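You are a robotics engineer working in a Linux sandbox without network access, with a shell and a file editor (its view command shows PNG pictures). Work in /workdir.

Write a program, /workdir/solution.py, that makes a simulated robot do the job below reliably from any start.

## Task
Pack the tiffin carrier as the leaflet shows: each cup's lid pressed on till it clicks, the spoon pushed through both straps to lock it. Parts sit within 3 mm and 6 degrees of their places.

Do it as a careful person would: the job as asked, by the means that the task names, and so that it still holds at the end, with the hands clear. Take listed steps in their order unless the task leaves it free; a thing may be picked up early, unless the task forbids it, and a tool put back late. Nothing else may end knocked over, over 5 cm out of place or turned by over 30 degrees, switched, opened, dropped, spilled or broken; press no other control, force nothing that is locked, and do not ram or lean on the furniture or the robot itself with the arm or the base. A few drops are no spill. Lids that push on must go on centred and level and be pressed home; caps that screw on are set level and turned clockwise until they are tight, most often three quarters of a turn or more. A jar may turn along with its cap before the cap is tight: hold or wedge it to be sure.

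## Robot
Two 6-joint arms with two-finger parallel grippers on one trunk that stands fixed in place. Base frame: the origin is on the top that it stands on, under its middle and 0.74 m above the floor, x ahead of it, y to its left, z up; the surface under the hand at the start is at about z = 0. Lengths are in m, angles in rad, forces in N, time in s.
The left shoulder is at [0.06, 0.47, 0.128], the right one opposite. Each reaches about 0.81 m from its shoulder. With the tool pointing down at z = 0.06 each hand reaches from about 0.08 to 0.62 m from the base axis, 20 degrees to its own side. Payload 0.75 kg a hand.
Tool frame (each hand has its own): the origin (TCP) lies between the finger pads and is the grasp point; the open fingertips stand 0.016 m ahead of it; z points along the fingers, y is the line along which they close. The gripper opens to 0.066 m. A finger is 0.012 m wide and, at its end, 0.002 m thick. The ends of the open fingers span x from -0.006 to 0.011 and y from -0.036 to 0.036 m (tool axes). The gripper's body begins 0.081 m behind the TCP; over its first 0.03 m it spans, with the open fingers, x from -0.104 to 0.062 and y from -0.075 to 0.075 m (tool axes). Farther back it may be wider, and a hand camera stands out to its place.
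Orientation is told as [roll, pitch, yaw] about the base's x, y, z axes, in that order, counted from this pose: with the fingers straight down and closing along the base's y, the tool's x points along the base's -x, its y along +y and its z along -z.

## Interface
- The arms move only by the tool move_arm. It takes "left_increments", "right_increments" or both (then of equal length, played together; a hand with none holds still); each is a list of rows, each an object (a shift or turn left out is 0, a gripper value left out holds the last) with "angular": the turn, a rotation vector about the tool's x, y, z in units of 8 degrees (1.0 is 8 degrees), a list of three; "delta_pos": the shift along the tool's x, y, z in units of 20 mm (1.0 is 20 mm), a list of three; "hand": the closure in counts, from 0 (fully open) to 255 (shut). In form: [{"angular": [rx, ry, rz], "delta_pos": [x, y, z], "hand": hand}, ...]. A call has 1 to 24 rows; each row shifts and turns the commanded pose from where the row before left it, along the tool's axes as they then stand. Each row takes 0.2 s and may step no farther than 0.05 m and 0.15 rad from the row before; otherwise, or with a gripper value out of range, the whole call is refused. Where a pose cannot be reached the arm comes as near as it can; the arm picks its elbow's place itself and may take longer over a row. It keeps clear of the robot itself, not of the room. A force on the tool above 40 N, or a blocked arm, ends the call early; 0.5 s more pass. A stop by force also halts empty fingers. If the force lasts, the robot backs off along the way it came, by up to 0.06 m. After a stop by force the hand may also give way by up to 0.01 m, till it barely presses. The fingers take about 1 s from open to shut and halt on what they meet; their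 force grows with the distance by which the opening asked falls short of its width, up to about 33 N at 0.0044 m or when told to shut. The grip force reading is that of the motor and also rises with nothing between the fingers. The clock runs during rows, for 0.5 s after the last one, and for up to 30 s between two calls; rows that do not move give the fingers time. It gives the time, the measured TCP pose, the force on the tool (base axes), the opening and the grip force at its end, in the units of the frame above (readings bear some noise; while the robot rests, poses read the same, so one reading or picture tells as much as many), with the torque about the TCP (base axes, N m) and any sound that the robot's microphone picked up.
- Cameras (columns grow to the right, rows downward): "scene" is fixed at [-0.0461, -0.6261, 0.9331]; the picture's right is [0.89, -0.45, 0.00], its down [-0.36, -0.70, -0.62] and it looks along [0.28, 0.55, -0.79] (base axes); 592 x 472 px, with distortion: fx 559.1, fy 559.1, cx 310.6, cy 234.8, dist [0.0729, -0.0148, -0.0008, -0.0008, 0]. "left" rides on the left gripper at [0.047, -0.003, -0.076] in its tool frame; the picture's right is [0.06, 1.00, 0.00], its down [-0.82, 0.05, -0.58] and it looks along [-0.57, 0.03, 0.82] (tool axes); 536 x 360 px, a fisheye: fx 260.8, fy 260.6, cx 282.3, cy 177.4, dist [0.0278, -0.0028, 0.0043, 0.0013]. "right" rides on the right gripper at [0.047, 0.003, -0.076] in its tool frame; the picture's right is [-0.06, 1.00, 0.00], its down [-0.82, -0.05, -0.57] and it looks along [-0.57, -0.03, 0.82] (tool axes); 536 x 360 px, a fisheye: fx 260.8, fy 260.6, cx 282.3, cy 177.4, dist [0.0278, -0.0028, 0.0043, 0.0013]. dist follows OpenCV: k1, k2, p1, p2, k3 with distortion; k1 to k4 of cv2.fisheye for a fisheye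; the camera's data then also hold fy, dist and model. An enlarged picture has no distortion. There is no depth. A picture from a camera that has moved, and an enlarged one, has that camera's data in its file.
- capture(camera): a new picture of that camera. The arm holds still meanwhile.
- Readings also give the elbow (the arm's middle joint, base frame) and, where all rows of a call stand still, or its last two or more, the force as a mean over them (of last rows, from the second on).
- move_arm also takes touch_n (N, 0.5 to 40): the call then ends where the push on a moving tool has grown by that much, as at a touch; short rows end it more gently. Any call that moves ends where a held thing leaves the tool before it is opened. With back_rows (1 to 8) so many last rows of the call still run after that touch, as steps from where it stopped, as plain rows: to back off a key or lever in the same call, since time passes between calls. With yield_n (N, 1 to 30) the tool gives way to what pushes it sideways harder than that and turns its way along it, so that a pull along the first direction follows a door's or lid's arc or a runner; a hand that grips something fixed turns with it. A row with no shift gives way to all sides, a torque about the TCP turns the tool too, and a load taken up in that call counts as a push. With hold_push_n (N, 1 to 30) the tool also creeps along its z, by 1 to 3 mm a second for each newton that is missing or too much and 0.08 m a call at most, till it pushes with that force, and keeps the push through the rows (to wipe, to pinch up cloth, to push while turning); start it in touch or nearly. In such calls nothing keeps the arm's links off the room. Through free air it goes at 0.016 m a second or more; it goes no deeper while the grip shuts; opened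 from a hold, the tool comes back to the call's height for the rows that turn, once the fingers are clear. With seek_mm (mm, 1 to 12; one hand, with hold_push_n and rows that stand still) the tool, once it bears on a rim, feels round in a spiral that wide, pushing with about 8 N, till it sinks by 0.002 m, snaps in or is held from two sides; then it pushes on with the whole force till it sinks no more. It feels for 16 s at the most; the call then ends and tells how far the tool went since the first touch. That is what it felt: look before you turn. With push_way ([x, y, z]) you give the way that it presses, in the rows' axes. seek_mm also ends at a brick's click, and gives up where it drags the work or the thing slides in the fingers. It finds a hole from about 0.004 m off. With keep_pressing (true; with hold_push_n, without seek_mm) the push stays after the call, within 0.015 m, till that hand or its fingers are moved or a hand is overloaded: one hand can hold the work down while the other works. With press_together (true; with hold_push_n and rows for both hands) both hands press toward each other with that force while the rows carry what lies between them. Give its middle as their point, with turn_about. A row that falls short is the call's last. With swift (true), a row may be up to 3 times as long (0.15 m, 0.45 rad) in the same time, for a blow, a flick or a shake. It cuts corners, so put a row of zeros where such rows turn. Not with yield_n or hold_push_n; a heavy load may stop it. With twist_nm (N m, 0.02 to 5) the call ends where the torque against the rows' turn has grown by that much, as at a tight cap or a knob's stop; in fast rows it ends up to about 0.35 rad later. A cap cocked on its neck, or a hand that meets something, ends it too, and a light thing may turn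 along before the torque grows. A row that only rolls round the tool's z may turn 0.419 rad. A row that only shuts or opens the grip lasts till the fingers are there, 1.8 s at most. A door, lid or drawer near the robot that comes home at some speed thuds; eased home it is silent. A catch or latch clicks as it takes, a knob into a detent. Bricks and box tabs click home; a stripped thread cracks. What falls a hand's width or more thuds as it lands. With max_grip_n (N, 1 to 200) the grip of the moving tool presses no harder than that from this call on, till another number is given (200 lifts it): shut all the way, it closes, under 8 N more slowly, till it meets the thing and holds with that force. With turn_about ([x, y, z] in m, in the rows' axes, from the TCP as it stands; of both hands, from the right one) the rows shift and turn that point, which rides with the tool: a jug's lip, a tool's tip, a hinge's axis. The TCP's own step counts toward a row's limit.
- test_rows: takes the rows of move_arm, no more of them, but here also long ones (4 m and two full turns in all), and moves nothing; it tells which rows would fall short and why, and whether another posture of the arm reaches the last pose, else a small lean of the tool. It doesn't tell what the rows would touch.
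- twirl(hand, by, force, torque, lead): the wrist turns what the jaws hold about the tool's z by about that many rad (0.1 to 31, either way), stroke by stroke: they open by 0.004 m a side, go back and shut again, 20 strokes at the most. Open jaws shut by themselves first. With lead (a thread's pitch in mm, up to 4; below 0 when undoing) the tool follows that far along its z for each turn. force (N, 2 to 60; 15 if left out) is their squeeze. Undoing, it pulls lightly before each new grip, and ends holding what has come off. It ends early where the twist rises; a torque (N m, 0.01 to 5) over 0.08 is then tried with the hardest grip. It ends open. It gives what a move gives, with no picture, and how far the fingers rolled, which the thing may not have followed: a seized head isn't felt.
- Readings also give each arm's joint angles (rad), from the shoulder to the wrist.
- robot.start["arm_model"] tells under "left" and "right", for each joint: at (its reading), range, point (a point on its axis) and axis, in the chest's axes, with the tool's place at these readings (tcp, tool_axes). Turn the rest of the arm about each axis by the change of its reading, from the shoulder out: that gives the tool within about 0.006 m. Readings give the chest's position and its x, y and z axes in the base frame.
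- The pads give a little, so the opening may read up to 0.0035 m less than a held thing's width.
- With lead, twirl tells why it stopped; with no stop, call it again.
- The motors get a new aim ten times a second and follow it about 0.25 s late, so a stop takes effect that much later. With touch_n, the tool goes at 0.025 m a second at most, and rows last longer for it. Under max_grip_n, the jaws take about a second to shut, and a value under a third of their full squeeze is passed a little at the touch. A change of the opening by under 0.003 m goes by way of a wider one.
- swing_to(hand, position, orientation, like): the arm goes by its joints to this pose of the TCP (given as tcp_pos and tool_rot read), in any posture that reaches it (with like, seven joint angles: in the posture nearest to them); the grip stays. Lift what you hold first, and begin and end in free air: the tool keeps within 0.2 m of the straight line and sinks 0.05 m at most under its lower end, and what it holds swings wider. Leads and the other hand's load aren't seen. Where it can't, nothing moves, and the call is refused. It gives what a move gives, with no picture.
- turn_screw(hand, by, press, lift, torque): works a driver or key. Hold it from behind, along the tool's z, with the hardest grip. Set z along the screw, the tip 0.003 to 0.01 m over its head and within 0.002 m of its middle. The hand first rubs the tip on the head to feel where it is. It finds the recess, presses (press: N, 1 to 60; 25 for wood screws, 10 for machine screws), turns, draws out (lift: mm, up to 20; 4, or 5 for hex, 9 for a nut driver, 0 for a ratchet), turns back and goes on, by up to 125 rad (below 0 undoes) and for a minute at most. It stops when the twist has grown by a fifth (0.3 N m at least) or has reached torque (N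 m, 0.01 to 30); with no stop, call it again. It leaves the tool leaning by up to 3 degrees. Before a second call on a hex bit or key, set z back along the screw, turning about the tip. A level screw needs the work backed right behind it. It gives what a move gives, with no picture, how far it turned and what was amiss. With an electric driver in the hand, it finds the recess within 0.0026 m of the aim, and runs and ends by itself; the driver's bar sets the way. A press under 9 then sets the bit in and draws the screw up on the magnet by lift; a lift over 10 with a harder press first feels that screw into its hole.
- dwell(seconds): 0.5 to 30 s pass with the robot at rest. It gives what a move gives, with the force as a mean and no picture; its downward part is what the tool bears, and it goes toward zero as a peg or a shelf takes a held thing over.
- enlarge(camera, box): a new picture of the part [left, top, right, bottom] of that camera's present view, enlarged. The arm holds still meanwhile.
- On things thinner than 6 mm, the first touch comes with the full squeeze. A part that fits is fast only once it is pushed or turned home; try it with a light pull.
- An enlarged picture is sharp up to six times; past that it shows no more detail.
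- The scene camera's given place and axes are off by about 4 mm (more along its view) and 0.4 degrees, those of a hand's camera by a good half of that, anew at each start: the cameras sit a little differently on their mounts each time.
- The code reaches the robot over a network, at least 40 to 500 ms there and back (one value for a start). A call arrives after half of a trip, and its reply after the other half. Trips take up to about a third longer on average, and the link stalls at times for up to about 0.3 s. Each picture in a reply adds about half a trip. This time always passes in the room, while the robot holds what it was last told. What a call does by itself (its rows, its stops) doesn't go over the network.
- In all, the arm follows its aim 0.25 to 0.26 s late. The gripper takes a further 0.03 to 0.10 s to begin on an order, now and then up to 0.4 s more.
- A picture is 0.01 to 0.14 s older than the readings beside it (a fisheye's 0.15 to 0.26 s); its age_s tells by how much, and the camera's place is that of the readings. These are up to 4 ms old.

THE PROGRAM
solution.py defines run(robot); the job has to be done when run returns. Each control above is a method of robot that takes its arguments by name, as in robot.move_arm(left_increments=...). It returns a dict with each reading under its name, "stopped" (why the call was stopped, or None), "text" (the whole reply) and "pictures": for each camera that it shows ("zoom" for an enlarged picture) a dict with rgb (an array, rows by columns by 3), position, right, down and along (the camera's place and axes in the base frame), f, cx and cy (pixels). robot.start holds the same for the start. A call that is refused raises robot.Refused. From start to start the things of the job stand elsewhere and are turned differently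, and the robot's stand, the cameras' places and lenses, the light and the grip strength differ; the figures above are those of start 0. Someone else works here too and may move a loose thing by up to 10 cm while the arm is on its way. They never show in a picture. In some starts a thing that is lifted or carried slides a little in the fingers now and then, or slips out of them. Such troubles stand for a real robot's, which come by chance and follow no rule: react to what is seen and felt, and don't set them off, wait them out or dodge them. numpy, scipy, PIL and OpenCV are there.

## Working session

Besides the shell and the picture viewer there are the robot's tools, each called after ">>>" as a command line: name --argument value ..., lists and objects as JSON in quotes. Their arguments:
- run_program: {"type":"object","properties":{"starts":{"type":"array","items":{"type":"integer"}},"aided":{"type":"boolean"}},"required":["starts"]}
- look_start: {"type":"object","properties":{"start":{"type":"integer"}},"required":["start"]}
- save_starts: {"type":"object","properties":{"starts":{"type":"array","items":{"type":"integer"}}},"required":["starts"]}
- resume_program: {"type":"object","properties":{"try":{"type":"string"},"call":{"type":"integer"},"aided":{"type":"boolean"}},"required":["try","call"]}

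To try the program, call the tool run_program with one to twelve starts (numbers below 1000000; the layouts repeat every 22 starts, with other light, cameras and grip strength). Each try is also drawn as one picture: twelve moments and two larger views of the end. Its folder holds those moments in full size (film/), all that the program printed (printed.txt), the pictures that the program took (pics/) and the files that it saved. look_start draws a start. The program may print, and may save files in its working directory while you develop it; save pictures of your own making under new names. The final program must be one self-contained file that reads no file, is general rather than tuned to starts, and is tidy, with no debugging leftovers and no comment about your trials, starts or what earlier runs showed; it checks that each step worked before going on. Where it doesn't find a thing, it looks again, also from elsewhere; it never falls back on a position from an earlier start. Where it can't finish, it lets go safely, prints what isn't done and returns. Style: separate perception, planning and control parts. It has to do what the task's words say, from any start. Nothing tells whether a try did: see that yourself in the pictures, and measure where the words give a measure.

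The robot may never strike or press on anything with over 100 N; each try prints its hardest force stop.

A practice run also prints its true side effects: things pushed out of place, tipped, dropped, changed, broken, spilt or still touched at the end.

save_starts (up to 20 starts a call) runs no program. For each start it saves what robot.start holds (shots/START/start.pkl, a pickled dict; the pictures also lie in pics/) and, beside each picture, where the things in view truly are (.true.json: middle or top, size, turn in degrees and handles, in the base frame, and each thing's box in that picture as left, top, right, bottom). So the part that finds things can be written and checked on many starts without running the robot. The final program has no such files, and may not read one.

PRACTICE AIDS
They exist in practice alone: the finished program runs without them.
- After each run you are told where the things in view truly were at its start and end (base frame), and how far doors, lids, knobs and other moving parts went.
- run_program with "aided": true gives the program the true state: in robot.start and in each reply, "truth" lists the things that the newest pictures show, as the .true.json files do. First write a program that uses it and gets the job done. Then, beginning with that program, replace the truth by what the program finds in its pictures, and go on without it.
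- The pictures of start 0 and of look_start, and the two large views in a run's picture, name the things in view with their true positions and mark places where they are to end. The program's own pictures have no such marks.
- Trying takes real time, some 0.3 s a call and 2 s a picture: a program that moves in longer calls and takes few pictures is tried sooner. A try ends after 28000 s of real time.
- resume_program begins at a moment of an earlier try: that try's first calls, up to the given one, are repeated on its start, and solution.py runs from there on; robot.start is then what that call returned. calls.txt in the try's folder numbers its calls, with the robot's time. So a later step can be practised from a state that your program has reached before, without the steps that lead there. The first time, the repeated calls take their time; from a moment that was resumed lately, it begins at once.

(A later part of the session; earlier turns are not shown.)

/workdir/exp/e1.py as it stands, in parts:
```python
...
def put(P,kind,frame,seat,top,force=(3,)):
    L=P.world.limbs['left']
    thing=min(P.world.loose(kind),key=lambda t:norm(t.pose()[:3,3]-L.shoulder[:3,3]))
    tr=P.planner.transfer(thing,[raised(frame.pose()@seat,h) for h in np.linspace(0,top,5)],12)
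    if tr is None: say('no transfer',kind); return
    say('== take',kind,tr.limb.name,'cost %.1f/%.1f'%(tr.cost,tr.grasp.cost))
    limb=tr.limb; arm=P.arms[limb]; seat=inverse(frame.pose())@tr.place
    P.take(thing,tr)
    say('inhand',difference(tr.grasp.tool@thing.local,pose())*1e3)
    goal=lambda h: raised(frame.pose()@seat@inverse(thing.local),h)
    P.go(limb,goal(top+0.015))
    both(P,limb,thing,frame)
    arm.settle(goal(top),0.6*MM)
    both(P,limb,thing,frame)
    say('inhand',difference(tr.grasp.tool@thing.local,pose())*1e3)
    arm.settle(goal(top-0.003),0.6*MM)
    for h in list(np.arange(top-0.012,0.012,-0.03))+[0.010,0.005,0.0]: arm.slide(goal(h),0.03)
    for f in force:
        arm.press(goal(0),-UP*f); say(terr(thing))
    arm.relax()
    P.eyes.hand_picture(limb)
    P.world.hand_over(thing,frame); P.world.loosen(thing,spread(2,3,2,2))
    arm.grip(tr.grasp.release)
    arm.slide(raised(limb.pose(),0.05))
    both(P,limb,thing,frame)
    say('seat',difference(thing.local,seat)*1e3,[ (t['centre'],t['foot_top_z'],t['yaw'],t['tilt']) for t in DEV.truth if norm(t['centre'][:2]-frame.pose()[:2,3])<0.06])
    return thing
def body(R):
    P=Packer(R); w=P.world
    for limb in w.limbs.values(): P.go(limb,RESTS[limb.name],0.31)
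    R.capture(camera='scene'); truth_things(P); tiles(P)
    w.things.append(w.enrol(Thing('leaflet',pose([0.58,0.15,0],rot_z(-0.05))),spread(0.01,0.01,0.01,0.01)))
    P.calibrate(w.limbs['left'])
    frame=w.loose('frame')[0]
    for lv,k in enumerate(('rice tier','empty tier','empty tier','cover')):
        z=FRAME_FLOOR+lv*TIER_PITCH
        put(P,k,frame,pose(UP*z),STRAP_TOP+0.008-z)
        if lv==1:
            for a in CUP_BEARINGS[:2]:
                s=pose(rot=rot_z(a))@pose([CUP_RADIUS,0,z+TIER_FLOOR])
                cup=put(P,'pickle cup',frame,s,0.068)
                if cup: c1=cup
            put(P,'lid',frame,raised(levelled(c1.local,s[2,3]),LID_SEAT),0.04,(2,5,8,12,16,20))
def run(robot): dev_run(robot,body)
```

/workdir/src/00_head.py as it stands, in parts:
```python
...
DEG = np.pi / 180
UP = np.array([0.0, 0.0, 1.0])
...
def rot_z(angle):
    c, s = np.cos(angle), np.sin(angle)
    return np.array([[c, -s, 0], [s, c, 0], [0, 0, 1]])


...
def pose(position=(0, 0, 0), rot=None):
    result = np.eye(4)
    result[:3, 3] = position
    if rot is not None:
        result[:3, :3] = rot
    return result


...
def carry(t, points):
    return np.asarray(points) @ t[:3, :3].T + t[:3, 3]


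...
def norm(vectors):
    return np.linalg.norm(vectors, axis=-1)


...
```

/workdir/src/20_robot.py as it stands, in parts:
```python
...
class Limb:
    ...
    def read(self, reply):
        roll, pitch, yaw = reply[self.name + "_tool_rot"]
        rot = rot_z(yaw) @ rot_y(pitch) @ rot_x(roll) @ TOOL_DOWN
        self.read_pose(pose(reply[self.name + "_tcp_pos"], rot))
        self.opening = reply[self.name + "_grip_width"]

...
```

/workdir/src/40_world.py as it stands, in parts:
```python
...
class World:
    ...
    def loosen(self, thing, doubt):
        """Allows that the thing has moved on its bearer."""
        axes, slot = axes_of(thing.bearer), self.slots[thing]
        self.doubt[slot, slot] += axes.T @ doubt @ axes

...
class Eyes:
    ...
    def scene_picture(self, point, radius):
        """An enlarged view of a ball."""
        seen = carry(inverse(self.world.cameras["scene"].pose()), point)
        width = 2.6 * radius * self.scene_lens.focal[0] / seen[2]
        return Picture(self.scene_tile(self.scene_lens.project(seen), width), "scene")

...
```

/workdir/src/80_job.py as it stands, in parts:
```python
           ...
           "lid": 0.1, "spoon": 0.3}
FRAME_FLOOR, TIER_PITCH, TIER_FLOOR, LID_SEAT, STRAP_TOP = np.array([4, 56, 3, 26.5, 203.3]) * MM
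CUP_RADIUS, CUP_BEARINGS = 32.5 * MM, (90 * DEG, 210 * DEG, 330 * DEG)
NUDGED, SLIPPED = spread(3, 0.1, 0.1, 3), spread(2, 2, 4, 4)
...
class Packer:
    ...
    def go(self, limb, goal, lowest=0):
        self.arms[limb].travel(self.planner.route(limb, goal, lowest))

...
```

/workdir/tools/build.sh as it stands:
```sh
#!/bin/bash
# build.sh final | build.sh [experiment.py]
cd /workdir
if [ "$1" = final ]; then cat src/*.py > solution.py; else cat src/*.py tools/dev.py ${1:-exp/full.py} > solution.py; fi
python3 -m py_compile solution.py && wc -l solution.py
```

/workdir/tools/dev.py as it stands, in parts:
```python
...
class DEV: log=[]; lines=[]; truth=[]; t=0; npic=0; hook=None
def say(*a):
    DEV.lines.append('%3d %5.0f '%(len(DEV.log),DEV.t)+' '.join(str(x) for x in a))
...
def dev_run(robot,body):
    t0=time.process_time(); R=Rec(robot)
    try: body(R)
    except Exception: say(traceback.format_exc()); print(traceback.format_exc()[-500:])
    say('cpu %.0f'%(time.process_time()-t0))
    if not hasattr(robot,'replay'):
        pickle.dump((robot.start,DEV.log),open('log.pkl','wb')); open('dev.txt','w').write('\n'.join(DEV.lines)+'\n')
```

>>> run_program --starts '[10,5]' --aided true

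```text
start 10: the program ran to its end; ended at 350 s after 217 calls; force stops 1, the hardest at 40 N; side effects: tf chutney0 lid is still touched; picture: runs/009_start10/film.png
truly, at the start (base frame, m): tiffin frame middle [0.376, 0.136, 0.102], turned -83.0 degrees; rice tier middle [0.208, 0.318, 0.031], turned -100.0 degrees; empty tier middle [0.428, 0.31, 0.031], turned -84.0 degrees; pickle cup middle [0.249, -0.004, 0.016], turned -2.0 degrees; pickle cup middle [0.144, 0.166, 0.016], turned 75.0 degrees; pickle cup middle [0.4, -0.064, 0.016], turned -131.0 degrees; empty tier middle [0.512, 0.508, 0.031], turned -111.0 degrees; chutney cup middle [0.511, 0.039, 0.016], turned 42.0 degrees; chutney cup middle [0.395, -0.156, 0.016], turned -129.0 degrees; chutney cup middle [0.382, -0.252, 0.016], turned -169.0 degrees; tiffin cover middle [0.281, 0.528, 0.025], turned -52.0 degrees; locking spoon middle [0.514, -0.167, 0.013], turned -92.0 degrees; cup lid middle [0.29, -0.183, 0.01], turned 117.0 degrees; cup lid middle [0.296, -0.272, 0.01], turned 179.0 degrees; cup lid middle [0.637, -0.127, 0.01], turned 47.0 degrees; cup lid middle [0.057, -0.164, 0.01], turned -177.0 degrees
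truly, at the end (base frame, m): tiffin frame middle [0.377, 0.137, 0.102], turned -85.0 degrees; rice tier middle [0.377, 0.137, 0.036], turned -85.0 degrees; empty tier middle [0.377, 0.138, 0.092], turned 95.0 degrees; pickle cup middle [0.36, 0.162, 0.083], turned 77.0 degrees; pickle cup middle [0.41, 0.14, 0.083], turned 15.0 degrees; pickle cup middle [0.4, -0.064, 0.016], turned -131.0 degrees; empty tier middle [0.512, 0.508, 0.031], turned -111.0 degrees; chutney cup middle [0.511, 0.039, 0.016], turned 42.0 degrees; chutney cup middle [0.395, -0.156, 0.016], turned -129.0 degrees; chutney cup middle [0.382, -0.252, 0.016], turned -169.0 degrees; tiffin cover middle [0.281, 0.528, 0.025], turned -52.0 degrees; locking spoon middle [0.514, -0.167, 0.013], turned -92.0 degrees; cup lid middle [0.29, -0.183, 0.01], turned 117.0 degrees; cup lid middle [0.296, -0.272, 0.01], turned 179.0 degrees; cup lid middle [0.637, -0.127, 0.01], turned 47.0 degrees; cup lid middle [0.359, 0.162, 0.104], turned 143.0 degrees
"solution.py", line 1244, in press
    self.send(np.linspace(start, self.command(joints, ways, push), rows + 1)[1:])
    ~~~~~~~~~^^^^^^^^^^^^^^^^^^^^^^^^^^^^^^^^^^^^^^^^^^^^^^^^^^^^^^^^^^^^^^^^^^^^
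  File "solution.py", line 1184, in send
    raise Setback(f"the arm stopped: {self.reply['stopped']}")
<run_path>.Setback: the arm stopped: stopped in row 3 (left hand): the force on the tool passed its limit at 40 N (the readings are from after the stop); the commanded pose is now the measured one

start 5: the program ran to its end; ended at 77 s after 52 calls; force stops 1, the hardest at 40 N; side effects: tf rice is still touched; picture: runs/009_start5/film.png
truly, at the start (base frame, m): tiffin frame middle [0.375, 0.106, 0.102], turned -97.0 degrees; rice tier middle [0.167, 0.317, 0.031], turned -114.0 degrees; empty tier middle [0.382, 0.304, 0.031], turned -17.0 degrees; pickle cup middle [0.206, 0.104, 0.016], turned -53.0 degrees; pickle cup middle [0.106, 0.115, 0.016], turned -103.0 degrees; pickle cup middle [0.534, 0.104, 0.016], turned -138.0 degrees; empty tier middle [0.51, 0.534, 0.031], turned -2.0 degrees; chutney cup middle [0.136, -0.109, 0.016], turned 62.0 degrees; chutney cup middle [0.327, -0.078, 0.016], turned -171.0 degrees; chutney cup middle [0.536, -0.026, 0.016], turned -84.0 degrees; tiffin cover middle [0.246, 0.609, 0.025], turned 139.0 degrees; locking spoon middle [0.478, -0.214, 0.013], turned -104.0 degrees; cup lid middle [0.238, -0.147, 0.01], turned 97.0 degrees; cup lid middle [0.242, -0.001, 0.01], turned 79.0 degrees; cup lid middle [0.632, -0.122, 0.01], turned -93.0 degrees; cup lid middle [0.325, -0.2, 0.01], turned -98.0 degrees
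truly, at the end (base frame, m): tiffin frame middle [0.438, 0.072, 0.102], turned -95.0 degrees; rice tier middle [0.425, 0.074, 0.2], turned 71.0 degrees; empty tier middle [0.382, 0.304, 0.031], turned -17.0 degrees; pickle cup middle [0.206, 0.104, 0.016], turned -53.0 degrees; pickle cup middle [0.106, 0.115, 0.016], turned -103.0 degrees; pickle cup middle [0.534, 0.104, 0.016], turned -138.0 degrees; empty tier middle [0.51, 0.534, 0.031], turned -2.0 degrees; chutney cup middle [0.136, -0.109, 0.016], turned 62.0 degrees; chutney cup middle [0.327, -0.078, 0.016], turned -171.0 degrees; chutney cup middle [0.536, -0.026, 0.016], turned -84.0 degrees; tiffin cover middle [0.246, 0.609, 0.025], turned 139.0 degrees; locking spoon middle [0.478, -0.214, 0.013], turned -104.0 degrees; cup lid middle [0.238, -0.147, 0.01], turned 97.0 degrees; cup lid middle [0.242, -0.001, 0.01], turned 79.0 degrees; cup lid middle [0.632, -0.122, 0.01], turned -93.0 degrees; cup lid middle [0.325, -0.2, 0.01], turned -98.0 degrees
 in g
    r=f(s,*a,**k)
  File "solution.py", line 1212, in follow
    self.send(commands + commands[-1:] + [self.command(last, 0)])
    ~~~~~~~~~^^^^^^^^^^^^^^^^^^^^^^^^^^^^^^^^^^^^^^^^^^^^^^^^^^^^
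  File "solution.py", line 1184, in send
    raise Setback(f"the arm stopped: {self.reply['stopped']}")
<run_path>.Setback: the arm stopped: stopped in row 9 (left hand): the force on the tool passed its limit at 40 N (the readings are from after the stop); the commanded pose is now the measured one
```

```bash
cd /workdir; cut -c1-170 runs/009_start10/dev.txt | head -75
```

```text
cut: runs/009_start10/dev.txt: No such file or directory
```

View /workdir/runs/009_start10/film.png

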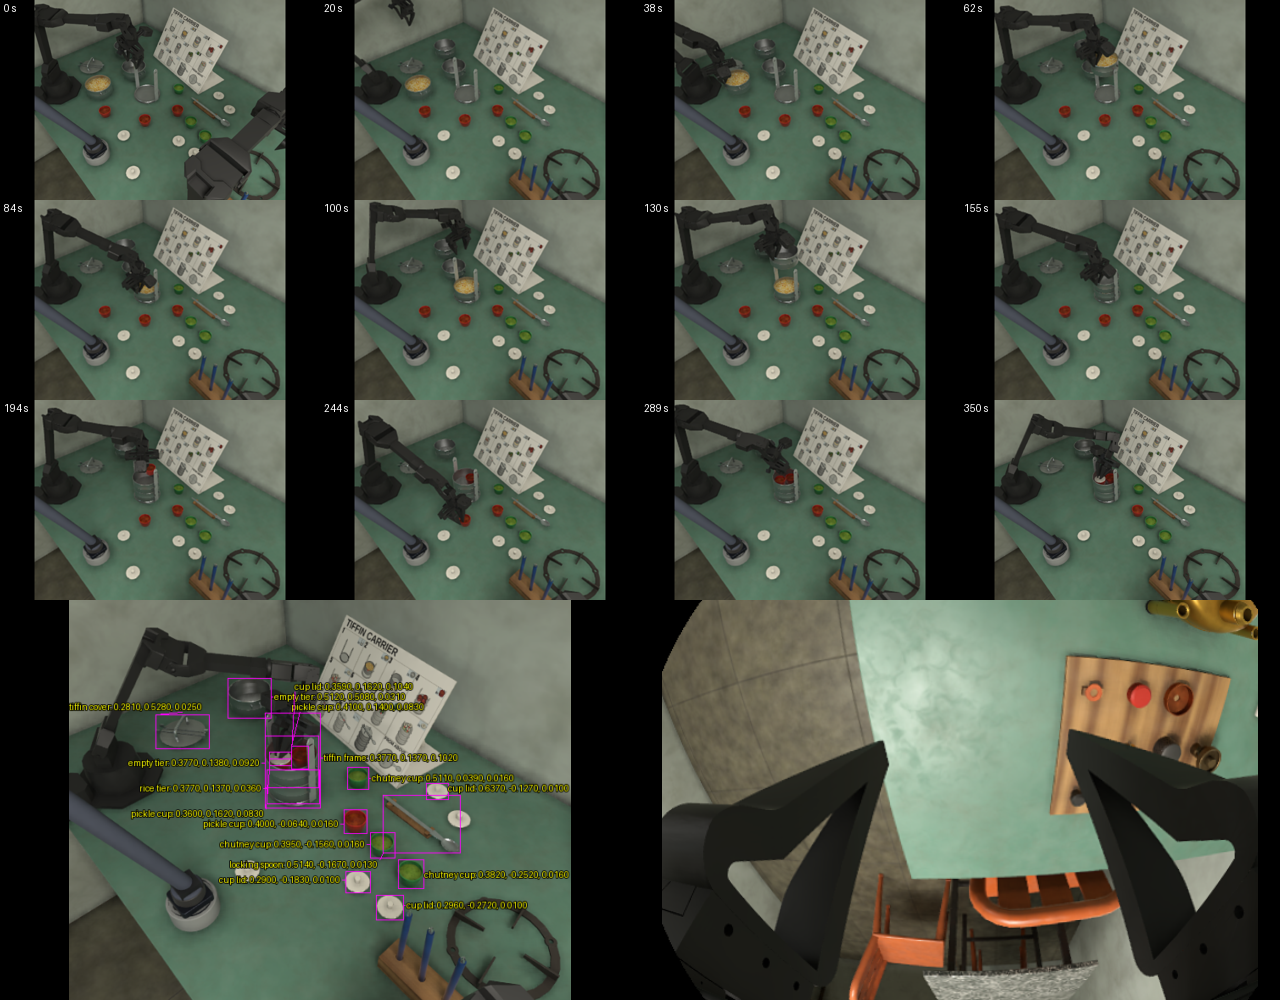

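```bash
cd /workdir && ls runs/009_start10 runs/009_start10/pics | head -40 | tr '\n' ' '; head -12 runs/009_start10/calls.txt; ls runs/009_start10/pics | wc -l
```

```text
runs/009_start10: calls.txt film film.png pics printed.txt solution.py  runs/009_start10/pics: 000_left.json 000_left.png 000_right.json 000_right.png 000_scene.json 000_scene.png 008_scene.json 008_scene.png 009_zoom.json 009_zoom.png 010_zoom.json 010_zoom.png 011_zoom.json 011_zoom.png 012_zoom.json 012_zoom.png 013_zoom.json 013_zoom.png 014_zoom.json 014_zoom.png 015_zoom.json 015_zoom.png 016_zoom.json 016_zoom.png 017_zoom.json 017_zoom.png 018_left.json 018_left.png 023_left.json 023_left.png 026_left.json 1 0.9 s swing_to
2 5.7 s move_arm
3 6.7 s swing_to
4 10.3 s move_arm
5 13.8 s move_arm
6 14.1 s capture
7 14.4 s enlarge
8 14.8 s enlarge
9 15.2 s enlarge
10 15.6 s enlarge
11 16.0 s enlarge
12 16.3 s enlarge
122
```

```bash
cd /workdir && sed -i "s/if not hasattr(robot,'replay'):/if type(robot).__name__ not in ('Fake','Replay'):/; s/print(traceback.format_exc()\[-500:\])/print(traceback.format_exc()[-200:])/" tools/dev.py && sed -i 's/np.array(\[4, 56, 3, 26.5, 203.3\])/np.array([5, 56, 6, 26.5, 203.3])/' src/80_job.py && python3 - <<'E'
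p='exp/e1.py'; s=open(p).read()
s=s.replace("(2,5,8,12,16,20)","(2,4,6,8,11,14)")
s=s.replace("    P.go(limb,goal(top+0.015))","""    P.eyes.scene_picture(carry(frame.pose(),UP*0.1),0.2)
    for t in DEV.truth:
        if t['name']=='tiffin frame' and norm(t['centre'][:2]-frame.pose()[:2,3])>0.006: say('FRAME MOVED',t); frame.local=pose(t['centre'][:2]+[0],rot_z(t['yaw']*DEG)); P.world.loosen(frame,NUDGED)
    P.go(limb,goal(top+0.015))""")
open(p,'w').write(s)
E
tools/build.sh exp/e1.py
```

```text
1427 solution.py
```

>>> run_program --starts '[10,5,7,13]' --aided true

```text
start 10: the program ran to its end; ended at 511 s after 328 calls; force stops 0; side effects: none; picture: runs/010_start10/film.png
truly, at the start (base frame, m): tiffin frame middle [0.376, 0.136, 0.102], turned -83.0 degrees; rice tier middle [0.208, 0.318, 0.031], turned -100.0 degrees; empty tier middle [0.428, 0.31, 0.031], turned -84.0 degrees; pickle cup middle [0.249, -0.004, 0.016], turned -2.0 degrees; pickle cup middle [0.144, 0.166, 0.016], turned 75.0 degrees; pickle cup middle [0.4, -0.064, 0.016], turned -131.0 degrees; empty tier middle [0.512, 0.508, 0.031], turned -111.0 degrees; chutney cup middle [0.511, 0.039, 0.016], turned 42.0 degrees; chutney cup middle [0.395, -0.156, 0.016], turned -129.0 degrees; chutney cup middle [0.382, -0.252, 0.016], turned -169.0 degrees; tiffin cover middle [0.281, 0.528, 0.025], turned -52.0 degrees; locking spoon middle [0.514, -0.167, 0.013], turned -92.0 degrees; cup lid middle [0.29, -0.183, 0.01], turned 117.0 degrees; cup lid middle [0.296, -0.272, 0.01], turned 179.0 degrees; cup lid middle [0.637, -0.127, 0.01], turned 47.0 degrees; cup lid middle [0.057, -0.164, 0.01], turned -177.0 degrees
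truly, at the end (base frame, m): tiffin frame middle [0.376, 0.136, 0.102], turned -84.0 degrees; rice tier middle [0.375, 0.137, 0.036], turned -84.0 degrees; empty tier middle [0.375, 0.137, 0.092], turned 96.0 degrees; pickle cup middle [0.4, -0.064, 0.016], turned -131.0 degrees; empty tier middle [0.375, 0.137, 0.148], turned -84.0 degrees; chutney cup middle [0.511, 0.039, 0.016], turned 42.0 degrees; chutney cup middle [0.395, -0.156, 0.016], turned -129.0 degrees; chutney cup middle [0.382, -0.252, 0.016], turned -169.0 degrees; tiffin cover middle [0.375, 0.136, 0.198], turned 96.0 degrees; locking spoon middle [0.514, -0.167, 0.013], turned -92.0 degrees; cup lid middle [0.29, -0.183, 0.01], turned 117.0 degrees; cup lid middle [0.296, -0.272, 0.01], turned 179.0 degrees; cup lid middle [0.637, -0.127, 0.01], turned 47.0 degrees; cup lid middle [0.133, 0.003, 0.01], turned 75.0 degrees; cup lid middle [0.6, -0.222, 0.01], turned 156.0 degrees; tiffin leaflet middle [0.689, 0.15, 0.133], turned -97.0 degrees

start 5: the program ran to its end; ended at 472 s after 333 calls; force stops 0; side effects: none; picture: runs/010_start5/film.png
truly, at the start (base frame, m): tiffin frame middle [0.375, 0.106, 0.102], turned -97.0 degrees; rice tier middle [0.167, 0.317, 0.031], turned -114.0 degrees; empty tier middle [0.382, 0.304, 0.031], turned -17.0 degrees; pickle cup middle [0.206, 0.104, 0.016], turned -53.0 degrees; pickle cup middle [0.106, 0.115, 0.016], turned -103.0 degrees; pickle cup middle [0.534, 0.104, 0.016], turned -138.0 degrees; empty tier middle [0.51, 0.534, 0.031], turned -2.0 degrees; chutney cup middle [0.136, -0.109, 0.016], turned 62.0 degrees; chutney cup middle [0.327, -0.078, 0.016], turned -171.0 degrees; chutney cup middle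 [0.536, -0.026, 0.016], turned -84.0 degrees; tiffin cover middle [0.246, 0.609, 0.025], turned 139.0 degrees; locking spoon middle [0.478, -0.214, 0.013], turned -104.0 degrees; cup lid middle [0.238, -0.147, 0.01], turned 97.0 degrees; cup lid middle [0.242, -0.001, 0.01], turned 79.0 degrees; cup lid middle [0.632, -0.122, 0.01], turned -93.0 degrees; cup lid middle [0.325, -0.2, 0.01], turned -98.0 degrees
truly, at the end (base frame, m): tiffin frame middle [0.375, 0.103, 0.102], turned -92.0 degrees; rice tier middle [0.375, 0.103, 0.036], turned 88.0 degrees; empty tier middle [0.375, 0.104, 0.092], turned 88.0 degrees; pickle cup middle [0.534, 0.104, 0.016], turned -138.0 degrees; empty tier middle [0.375, 0.103, 0.148], turned -92.0 degrees; chutney cup middle [0.136, -0.109, 0.016], turned 62.0 degrees; chutney cup middle [0.327, -0.078, 0.016], turned -171.0 degrees; chutney cup middle [0.536, -0.026, 0.016], turned -84.0 degrees; tiffin cover middle [0.374, 0.103, 0.198], turned 88.0 degrees; locking spoon middle [0.478, -0.214, 0.013], turned -104.0 degrees; cup lid middle [0.238, -0.147, 0.01], turned 97.0 degrees; cup lid middle [0.632, -0.122, 0.01], turned -93.0 degrees; cup lid middle [0.325, -0.2, 0.01], turned -98.0 degrees; cup lid middle [0.445, -0.026, 0.01], turned -56.0 degrees; cup lid middle [0.725, -0.148, 0.01], turned -86.0 degrees; tiffin leaflet middle [0.702, 0.164, 0.133], turned -93.0 degrees

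start 7: the program ran to its end; ended at 39 s after 27 calls; force stops 0; side effects: tf rice is still touched; picture: runs/010_start7/film.png
truly, at the start (base frame, m): tiffin frame middle [0.381, 0.107, 0.102], turned -112.0 degrees; rice tier middle [0.104, 0.302, 0.031], turned 168.0 degrees; empty tier middle [0.369, 0.338, 0.031], turned -72.0 degrees; pickle cup middle [0.199, 0.156, 0.016], turned 38.0 degrees; pickle cup middle [0.166, 0.064, 0.016], turned 95.0 degrees; pickle cup middle [0.542, 0.073, 0.016], turned 135.0 degrees; empty tier middle [0.538, 0.558, 0.031], turned -92.0 degrees; chutney cup middle [0.303, -0.158, 0.016], turned -92.0 degrees; chutney cup middle [0.089, -0.033, 0.016], turned 6.0 degrees; chutney cup middle [0.604, -0.23, 0.016], turned 118.0 degrees; tiffin cover middle [0.269, 0.555, 0.025], turned 155.0 degrees; locking spoon middle [0.521, -0.132, 0.013], turned -94.0 degrees; cup lid middle [0.191, -0.195, 0.01], turned -2.0 degrees; cup lid middle [0.401, -0.201, 0.01], turned -92.0 degrees; cup lid middle [0.444, -0.043, 0.01], turned 177.0 degrees; cup lid middle [0.376, -0.287, 0.01], turned -29.0 degrees
truly, at the end (base frame, m): tiffin frame middle [0.391, 0.163, 0.102], turned -118.0 degrees; rice tier middle [0.105, 0.301, 0.069], turned 167.0 degrees; empty tier middle [0.369, 0.338, 0.031], turned -72.0 degrees; pickle cup middle [0.199, 0.156, 0.016], turned 38.0 degrees; pickle cup middle [0.166, 0.064, 0.016], turned 95.0 degrees; pickle cup middle [0.542, 0.073, 0.016], turned 135.0 degrees; empty tier middle [0.538, 0.558, 0.031], turned -92.0 degrees; chutney cup middle [0.303, -0.158, 0.016], turned -92.0 degrees; chutney cup middle [0.089, -0.033, 0.016], turned 6.0 degrees; chutney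 cup middle [0.604, -0.23, 0.016], turned 118.0 degrees; tiffin cover middle [0.269, 0.555, 0.025], turned 155.0 degrees; locking spoon middle [0.521, -0.132, 0.013], turned -94.0 degrees; cup lid middle [0.191, -0.195, 0.01], turned -2.0 degrees; cup lid middle [0.401, -0.201, 0.01], turned -92.0 degrees; cup lid middle [0.444, -0.043, 0.01], turned 177.0 degrees; cup lid middle [0.376, -0.287, 0.01], turned -29.0 degrees
n put
    P.take(thing,tr)
    ~~~~~~^^^^^^^^^^
  File "solution.py", line 1305, in take
    raise Setback(f"the {thing.kind} is not in the hand")
<run_path>.Setback: the rice tier is not in the hand

start 13: the program ran to its end; ended at 282 s after 202 calls; force stops 0; side effects: none; picture: runs/010_start13/film.png
truly, at the start (base frame, m): tiffin frame middle [0.358, 0.153, 0.102], turned -99.0 degrees; rice tier middle [0.235, 0.341, 0.031], turned 158.0 degrees; empty tier middle [0.16, 0.142, 0.031], turned 74.0 degrees; pickle cup middle [0.282, -0.005, 0.016], turned -79.0 degrees; pickle cup middle [0.129, -0.021, 0.016], turned 164.0 degrees; pickle cup middle [0.533, 0.04, 0.016], turned -122.0 degrees; empty tier middle [0.464, 0.356, 0.031], turned -18.0 degrees; chutney cup middle [0.225, -0.282, 0.016], turned -154.0 degrees; chutney cup middle [0.352, -0.099, 0.016], turned 80.0 degrees; chutney cup middle [0.422, 0.009, 0.016], turned 103.0 degrees; tiffin cover middle [0.284, 0.539, 0.025], turned 15.0 degrees; locking spoon middle [0.508, -0.156, 0.013], turned -88.0 degrees; cup lid middle [0.407, -0.298, 0.01], turned -103.0 degrees; cup lid middle [0.251, -0.086, 0.01], turned 73.0 degrees; cup lid middle [0.399, -0.193, 0.01], turned -104.0 degrees; cup lid middle [0.125, -0.224, 0.01], turned 37.0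 degrees
truly, at the end (base frame, m): tiffin frame middle [0.358, 0.153, 0.102], turned -100.0 degrees; rice tier middle [0.359, 0.154, 0.036], turned 80.0 degrees; empty tier middle [0.359, 0.154, 0.092], turned 80.0 degrees; pickle cup middle [0.347, 0.182, 0.083], turned -39.0 degrees; pickle cup middle [0.391, 0.147, 0.083], turned 7.0 degrees; pickle cup middle [0.533, 0.04, 0.016], turned -122.0 degrees; empty tier middle [0.464, 0.356, 0.031], turned -18.0 degrees; chutney cup middle [0.225, -0.282, 0.016], turned -154.0 degrees; chutney cup middle [0.352, -0.099, 0.016], turned 80.0 degrees; chutney cup middle [0.422, 0.009, 0.016], turned 103.0 degrees; tiffin cover middle [0.284, 0.539, 0.025], turned 15.0 degrees; locking spoon middle [0.508, -0.156, 0.013], turned -88.0 degrees; cup lid middle [0.407, -0.298, 0.01], turned -103.0 degrees; cup lid middle [0.202, -0.052, 0.01], turned 69.0 degrees; cup lid middle [0.399, -0.193, 0.01], turned -104.0 degrees; cup lid middle [0.125, -0.224, 0.01], turned 37.0 degrees
8, in put
    P.take(thing,tr)
    ~~~~~~^^^^^^^^^^
  File "solution.py", line 1296, in take
    raise Setback(f"the {thing.kind} is not where it was")
<run_path>.Setback: the lid is not where it was
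```

```bash
cd /workdir; cut -c1-140 runs/010_start10/dev.txt | head -66; grep -n -e '!!' -e press -e inhand runs/010_start10/dev.txt | cut -c1-150
```

```text
  2     6   mv l [302 469 309] miss [ 1.6 -1.4 -0.7] dq [-3.3  6.4 -2.9 -3.1 -0.5 -6.1] F [11.3, -0.5, 10.0]
  5    14   mv r [  60 -880  309] miss [ 0.5 -0.1 -1.5] dq [ 0.2 -3.7 10.7  2.1 -9.   3.2] F [0.6, 4.2, -4.9]
 16    14    fit left mount n 198 q 0.71 sur 3 [ 2.6 -1.2 -2.9 -4.5 -1.2  2.7]
 16    14    fit left align n 1062 q 0.52 sur 10 [ -1.8 -26.5  10.  -87.2  29.3  33.9]
 16    14    see left cover True n 190 q 0.81 sur 1 [-1.3 -1.2 -1. ] [-0.2 -0.1 -0.8] err [-0.2 -0.2 -0. ] yaw -0.8 tilt 0.0/0
 16    14    see left rice tier True n 55 q 0.78 sur 3 [-0.4 -0.6  0.6] [-0.   0.2 -0.1] err [-0.2 -0.2  0. ] yaw -0.1 tilt 0.0/0
 16    14    see left empty tier True n 73 q 0.57 sur 8 [-0.6  3.8 -1.3] [-0.   0.2  0.1] err [-0.5  1.5 -0. ] yaw -0.2 tilt 0.0/0
 16    14    see left empty tier True n 155 q 0.59 sur 5 [-1.8 -0.4 -0.9] [-0.2 -0.1  0.2] err [-0.9 -0.3 -0. ] yaw 0.1 tilt 0.0/0
 16    14    see left frame True n 288 q 0.66 sur 4 [-0.8  0.4  0.8] [-0.2 -0.1 -1. ] err [-0.3  0.2 -0.3] yaw -0.9 tilt 0.0/0
 16    14    see left leaflet False n 140 q 0.35 sur 10 [-0.  -0.3  1. ] [ 0.3 -0.2  0. ] 
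 16    14 == take rice tier left cost 0.4/0.0
 17    19   grip 66.0 -> 66.0 0.0
 18    24   mv l [147 325 135] miss [ 1.5  0.1 -0.3] dq [ 7.4  5.7 -2.3  0.6  0.1  5.1] F [5.4, -7.7, 4.2]
 19    24    fit left mount n 198 q 0.67 sur 0 [-0.1 -0.1 -0.1 -0.   1.2  1.2]
 19    24    fit left align n 442 q 0.72 sur 3 [ 0.7  6.6 -2.  -6.8 11.9 -4.1]
 19    24    see left rice tier True n 139 q 0.86 sur 3 [1.1 0.4 1.1] [-0.   0.1  0.2] err [ 0.3 -0.8  0. ] yaw 0.2 tilt 0.0/0
 19    24    see left pickle cup True n 71 q 0.60 sur 6 [-0.3  0.8 -0.9] [ 0.2 -0.2 -0.1] err [-0.2  0.3 -0. ] tilt 0.0/0
 19    24    see left pickle cup True n 47 q 0.91 sur 9 [-0.3 -0.5  0. ] [ 0.  -0.  -0.1] err [-0.1 -0.3 -0. ] tilt 0.0/0
 20    27   grip 18.0 -> 18.0 0.1
 21    29   mv l [146 325  91] miss [ 0.5 -0.1 -0.5] dq [ 0.5 -0.5  2.1  1.4 -4.8  0.7] F [-1.1, 0.9, -1.3]
 22    29    see left rice tier True n 243 q 0.85 sur 4 [ 0.7 -0.3  0.8] [ 0.2  0.2 -0. ] err [ 0.3 -0.8  0. ] yaw 0.2 tilt 0.0/0
 23    31   mv l [145 325  68] miss [-0.3  0.1 -0. ] dq [-1.1 -4.   2.6  0.2 -2.3 -0.7] F [1.5, 1.8, -1.2]
 24    33   mv l [146 325  65] miss [0.4 0.1 0.3] dq [ 2.3  2.5 -2.8  0.1  3.8  7.5] F [1.3, -5.7, 0.9]
 25    34   grip 0.0 -> 3.4 32.5
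 26    37   mv l [145 326 104] miss [-0.5  1.2 -1.6] dq [1.5 4.  3.3 0.1 0.9 0.2] F [3.0, -0.5, -6.3]
 27    37    see left rice tier True n 206 q 0.79 sur 1 [-0.6 -0.4 -1.1] [-0.7  1.5  0.4] err [-0.2 -1.2  0.1] yaw 1.6 tilt 1.6/1
 27    37 inhand [-1.7  1.6 -1.3 23.1 17.5 -2.1]
 29    43   mv l [312 128 294] miss [-1.9  0.8  2.9] dq [ -0.8 -10.3   5.   -3.3  -2.2   4.2] F [-11.6, 14.8, -17.9]
 30    43    see left rice tier True n 220 q 0.74 sur 26 [ 1.9  0.7 -1.7] [ 0.4  0.8 -3.1] err [ 0.3 -0.8 -1.8] yaw -1.2 tilt 0.6/1
 30    43    see left frame True n 107 q 0.64 sur 3 [ 0.2 -0.2  2.1] [-0.3 -0.2 -0.8] err [-0.2  0.2 -0.3] yaw -0.8 tilt 0.0/0
 31    43    see scene frame True n 806 q 0.78 sur 2 [-4.5 -7.5 -6.9] [-0.5  0.3  0.2] err [-0.1  0.2 -0.3] yaw -0.7 tilt 0.0/0
 31    43    see scene rice tier True n 338 q 0.81 sur 13 [-0.3 -0.2  4.1] [ 0.9 -1.4  1.8] err [ 0.2 -0.   0.1] yaw 0.4 tilt 0.6/1
 32    46   mv l [313 123 273] miss [ 0.2 -2.1 -5.1] dq [-1.6  8.9  4.5 -2.5 -5.3  0.4] F [12.2, -14.9, 5.7]
 33    48   mv l [313 126 279] miss [-0.1  0.3  0.5] dq [ 0.1 -1.8  1.2  0.2 -0.6  0.3] F [7.0, -6.8, 2.1]
 34    48    see left rice tier True n 229 q 0.76 sur 8 [ 0.6  0.3 -0.1] [-0.4  0.7 -1.7] err [ 0.6 -0.  -0. ] yaw -0.1 tilt 0.2/0
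 34    48    see left frame True n 112 q 0.66 sur 3 [ 0.4 -1.2  0.2] [-0.  -0.   0.6] err [-0.1  0.  -0.3] yaw -0.8 tilt 0.0/0
 35    48    see scene frame True n 805 q 0.82 sur 1 [-0.3 -0.2 -0.1] [-0.1  0.1 -0.1] err [-0.1  0.  -0.3] yaw -0.8 tilt 0.0/0
 35    48    see scene rice tier True n 332 q 0.85 sur 7 [-0.4 -0.1  0.6] [ 0.2 -1.   0. ] err [0.5 0.1 0. ] yaw -0.0 tilt 0.1/0
 35    48 inhand [ -1.3   1.3  -3.6  26.3   0.4 -32.4]
 36    50   mv l [313 125 276] miss [-0.8  0.   0.4] dq [-1.4  0.4 -2.1  0.   4.   1.7] F [-4.4, 4.9, -10.4]
 37    51   mv l [313 125 274] miss [-0.  -0.3 -0.8] dq [-1.1  0.1  2.8  1.4 -2.6 -2.3] F [-3.1, 5.4, -12.6]
 38    52   mv l [313 125 275] miss [-0.8 -0.4 -0.2] dq [-1.4 -1.6  3.  -1.5 -2.  -3.3] F [-5.5, 7.0, -14.5]
 39    54   mv l [314 125 276] miss [0.4 0.1 0.4] dq [ 0.9 -0.  -1.1  0.4 -0.1  1.3] F [4.8, -3.5, -1.5]
 40    56   mv l [313 125 265] miss [ 0.  -0.  -0.9] dq [-0.5 -1.9  6.   1.1 -5.7 -1.6] F [3.8, -5.0, -3.5]
 41    58   mv l [313 125 237] miss [-0.2  0.2  0.7] dq [-0.4 -1.3 -0.6  0.7  1.1  3.3] F [1.6, -2.0, -4.6]
 42    61   mv l [313 126 206] miss [-0.6  0.9 -0.5] dq [ 0.4 -4.2  7.6 -0.7 -4.  -0.6] F [3.2, -3.8, -2.6]
 43    64   mv l [314 124 177] miss [ 0.4 -0.9  0.9] dq [-0.8  1.9 -5.9  0.6  2.1  0.2] F [2.7, -2.3, -4.0]
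 44    66   mv l [314 125 147] miss [ 0.2 -0.2  0.4] dq [-0.1  0.9 -2.8  0.7  2.4 -0.1] F [6.5, -6.7, -1.1]
 45    69   mv l [313 125 117] miss [-0.   0.2  0.9] dq [-0.  -1.7 -0.7  0.6  2.   3.8] F [5.3, -4.5, -2.6]
 46    72   mv l [313 125  87] miss [ 0.  -0.5  0.2] dq [-1.4  3.5 -6.2  1.6  6.6 -0.9] F [5.0, -4.4, -4.2]
 47    74   mv l [313 124  81] miss [-0.  -1.  -0.7] dq [-1.1  3.3 -2.6 -0.9 -0.4 -0.2] F [2.4, -2.5, -4.2]
 48    75   mv l [313 125  77] miss [-0.3 -0.   0.1] dq [-0.3 -2.   3.  -0.5 -3.4 -0.3] F [-0.8, 1.7, -7.2]
 49    77   mv l [313 126  72] miss [-0.4  0.3  0.4] dq [-0.7 -4.1  4.9  0.9 -4.2  1. ] F [-7.5, 9.1, -8.6]
 50    78   press [-0. -0. -3.] off [-0.4  0.2  0.1 -0.2 -2.3 -2. ] F [-2.7, 4.8, 9.7]
 50    78 err [ 0.6 -0.9  0.2] yaw 0.1 tilt 0.1/0
 53    81   grip 10.0 -> 10.2 0.1
 54    83   mv l [314 125 125] miss [ 0.  -0.5  2.3] dq [-1.1 -4.9 -0.8  1.  -1.   0.4] F [-0.5, 0.7, -2.0]
 55    83    see left rice tier True n 134 q 0.95 sur 2 [0.1 1.1 2.3] [-1.4  0.7 -1. ] err [ 0.1 -0.7  2.6] yaw -0.2 tilt 1.4/0
 55    83    see left frame True n 321 q 0.82 sur 7 [0.7 0.7 0.1] [-0.1 -0.1 -1.5] err [ 1.  -0.  -0.3] yaw 0.1 tilt 0.0/0
 56    83    see scene frame True n 615 q 0.70 sur 22 [-1.8 -1.5 -0.4] [ 0.1 -0.  -0.4] err [-0.7 -1.8 -0.3] yaw -0.4 tilt 0.0/0
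 56    83    see scene rice tier True n 277 q 0.76 sur 6 [ 0.6 -0.  -2.2] [ 1.2 -0.1  0.7] err [-1.8 -2.1  1.7] yaw -0.0 tilt 0.6/0
 56    83 seat [-0.7 -1.2  1.7 -8.2 -7.1  5.9] [([0.375, 0.136, 0.102], [0.0, 0.203], -84.0, 0), ([0.375, 0.137, 0.036], [0.005, 0.067], -84
 56    83 == take empty tier left cost 0.5/0.0
 57    86   grip 66.0 -> 65.7 0.1
 59    97   mv l [491 321 133] miss [ 1.2 -0.1  3.1] dq [ 0.6 -2.7 -6.4 -0.   2.4  3.9] F [11.2, -3.5, 4.9]
 60    97    fit left mount n 198 q 0.79 sur 0 [-0.1  0.1 -0.1 -2.5 -0.5  0.2]
27: 27    37 inhand [-1.7  1.6 -1.3 23.1 17.5 -2.1]
39: 35    48 inhand [ -1.3   1.3  -3.6  26.3   0.4 -32.4]
54: 50    78   press [-0. -0. -3.] off [-0.4  0.2  0.1 -0.2 -2.3 -2. ] F [-2.7, 4.8, 9.7]
80: 70   111 inhand [  1.3   0.8  -0.1   5.6 -26.2 -11.8]
96: 83   132 inhand [  0.2   0.6   0.7   4.8 -12.5  -6.1]
111: 98   159   press [-0. -0. -3.] off [-0.   0.7  0.5 -1.2 -2.3  2.2] F [-2.7, 2.5, 8.3]
137:116   184 inhand [  0.    0.7  -1.   10.   23.9 -48.8]
151:126   197 inhand [  1.8   1.5   0.6   1.2 -26.1 -62.8]
163:138   218   press [-0. -0. -3.] off [ 0.  -0.1  2.1 -2.7 -4.6  2.1] F [2.9, -3.6, 17.6]
190:158   247 inhand [  0.5   4.5   0.1 120.6   1.9  19.7]
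206:171   267 inhand [  0.6   4.4   0.4 121.3  -5.   40.2]
218:183   287   press [-0. -0. -3.] off [-0.1 -1.4  0.9 -4.6 -6.  -1.7] F [1.9, -1.5, 12.6]
248:208   326 inhand [ 0.2 -1.2 -1.2  3.2  1.6  4. ]
263:220   346 inhand [  -0.1   -0.3    0.4 -114.1   -3.5  -13.5]
272:229   361   !! move_arm None ['heard: snap']
274:230   362   press [-0. -0. -2.] off [-0.2  0.   1.4 -1.  -4.7 -1.3] F [-2.6, 3.2, 11.5]
276:231   364   press [-0. -0. -4.] off [-0.2 -0.2  1.1 -0.4 -5.4 -2.4] F [-5.0, 7.7, 12.2]
278:232   365   press [-0. -0. -6.] off [-0.1 -0.2  0.7 -0.4 -5.4 -2.5] F [-0.3, -2.3, 20.3]
280:233   366   press [-0. -0. -8.] off [-0.  -0.2  0.7 -0.4 -5.4 -2.5] F [-1.1, -1.1, 22.3]
282:234   368   press [ -0.  -0. -11.] off [ 0.1 -0.2  0.6 -1.8 -6.5 -3.3] F [2.9, -7.5, 31.1]
284:235   369   press [ -0.  -0. -14.] off [ 0.2 -0.3  0.6  0.3 -7.4 -4.9] F [2.1, -5.2, 35.0]
311:254   400 inhand [-1.8  0.7 -2.1 12.9  9.1  0. ]
326:267   418 inhand [ -1.6   1.1  -1.3   4.3  -3.8 -47.6]
337:278   438   press [-0. -0. -3.] off [-0.2  0.3  0.6 -2.2 -0.9 -2.4] F [4.3, -6.6, 8.7]
364:300   470 inhand [-0.   0.3 -0.3  0.1 -2.3 11.8]
376:311   487 inhand [ 0.1  0.5 -0.4  1.6 -2.2  3.7]
387:322   505   press [-0. -0. -3.] off [ 0.8  0.5 -0.  -2.2  0.3  0.2] F [13.5, -11.9, 9.1]
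```

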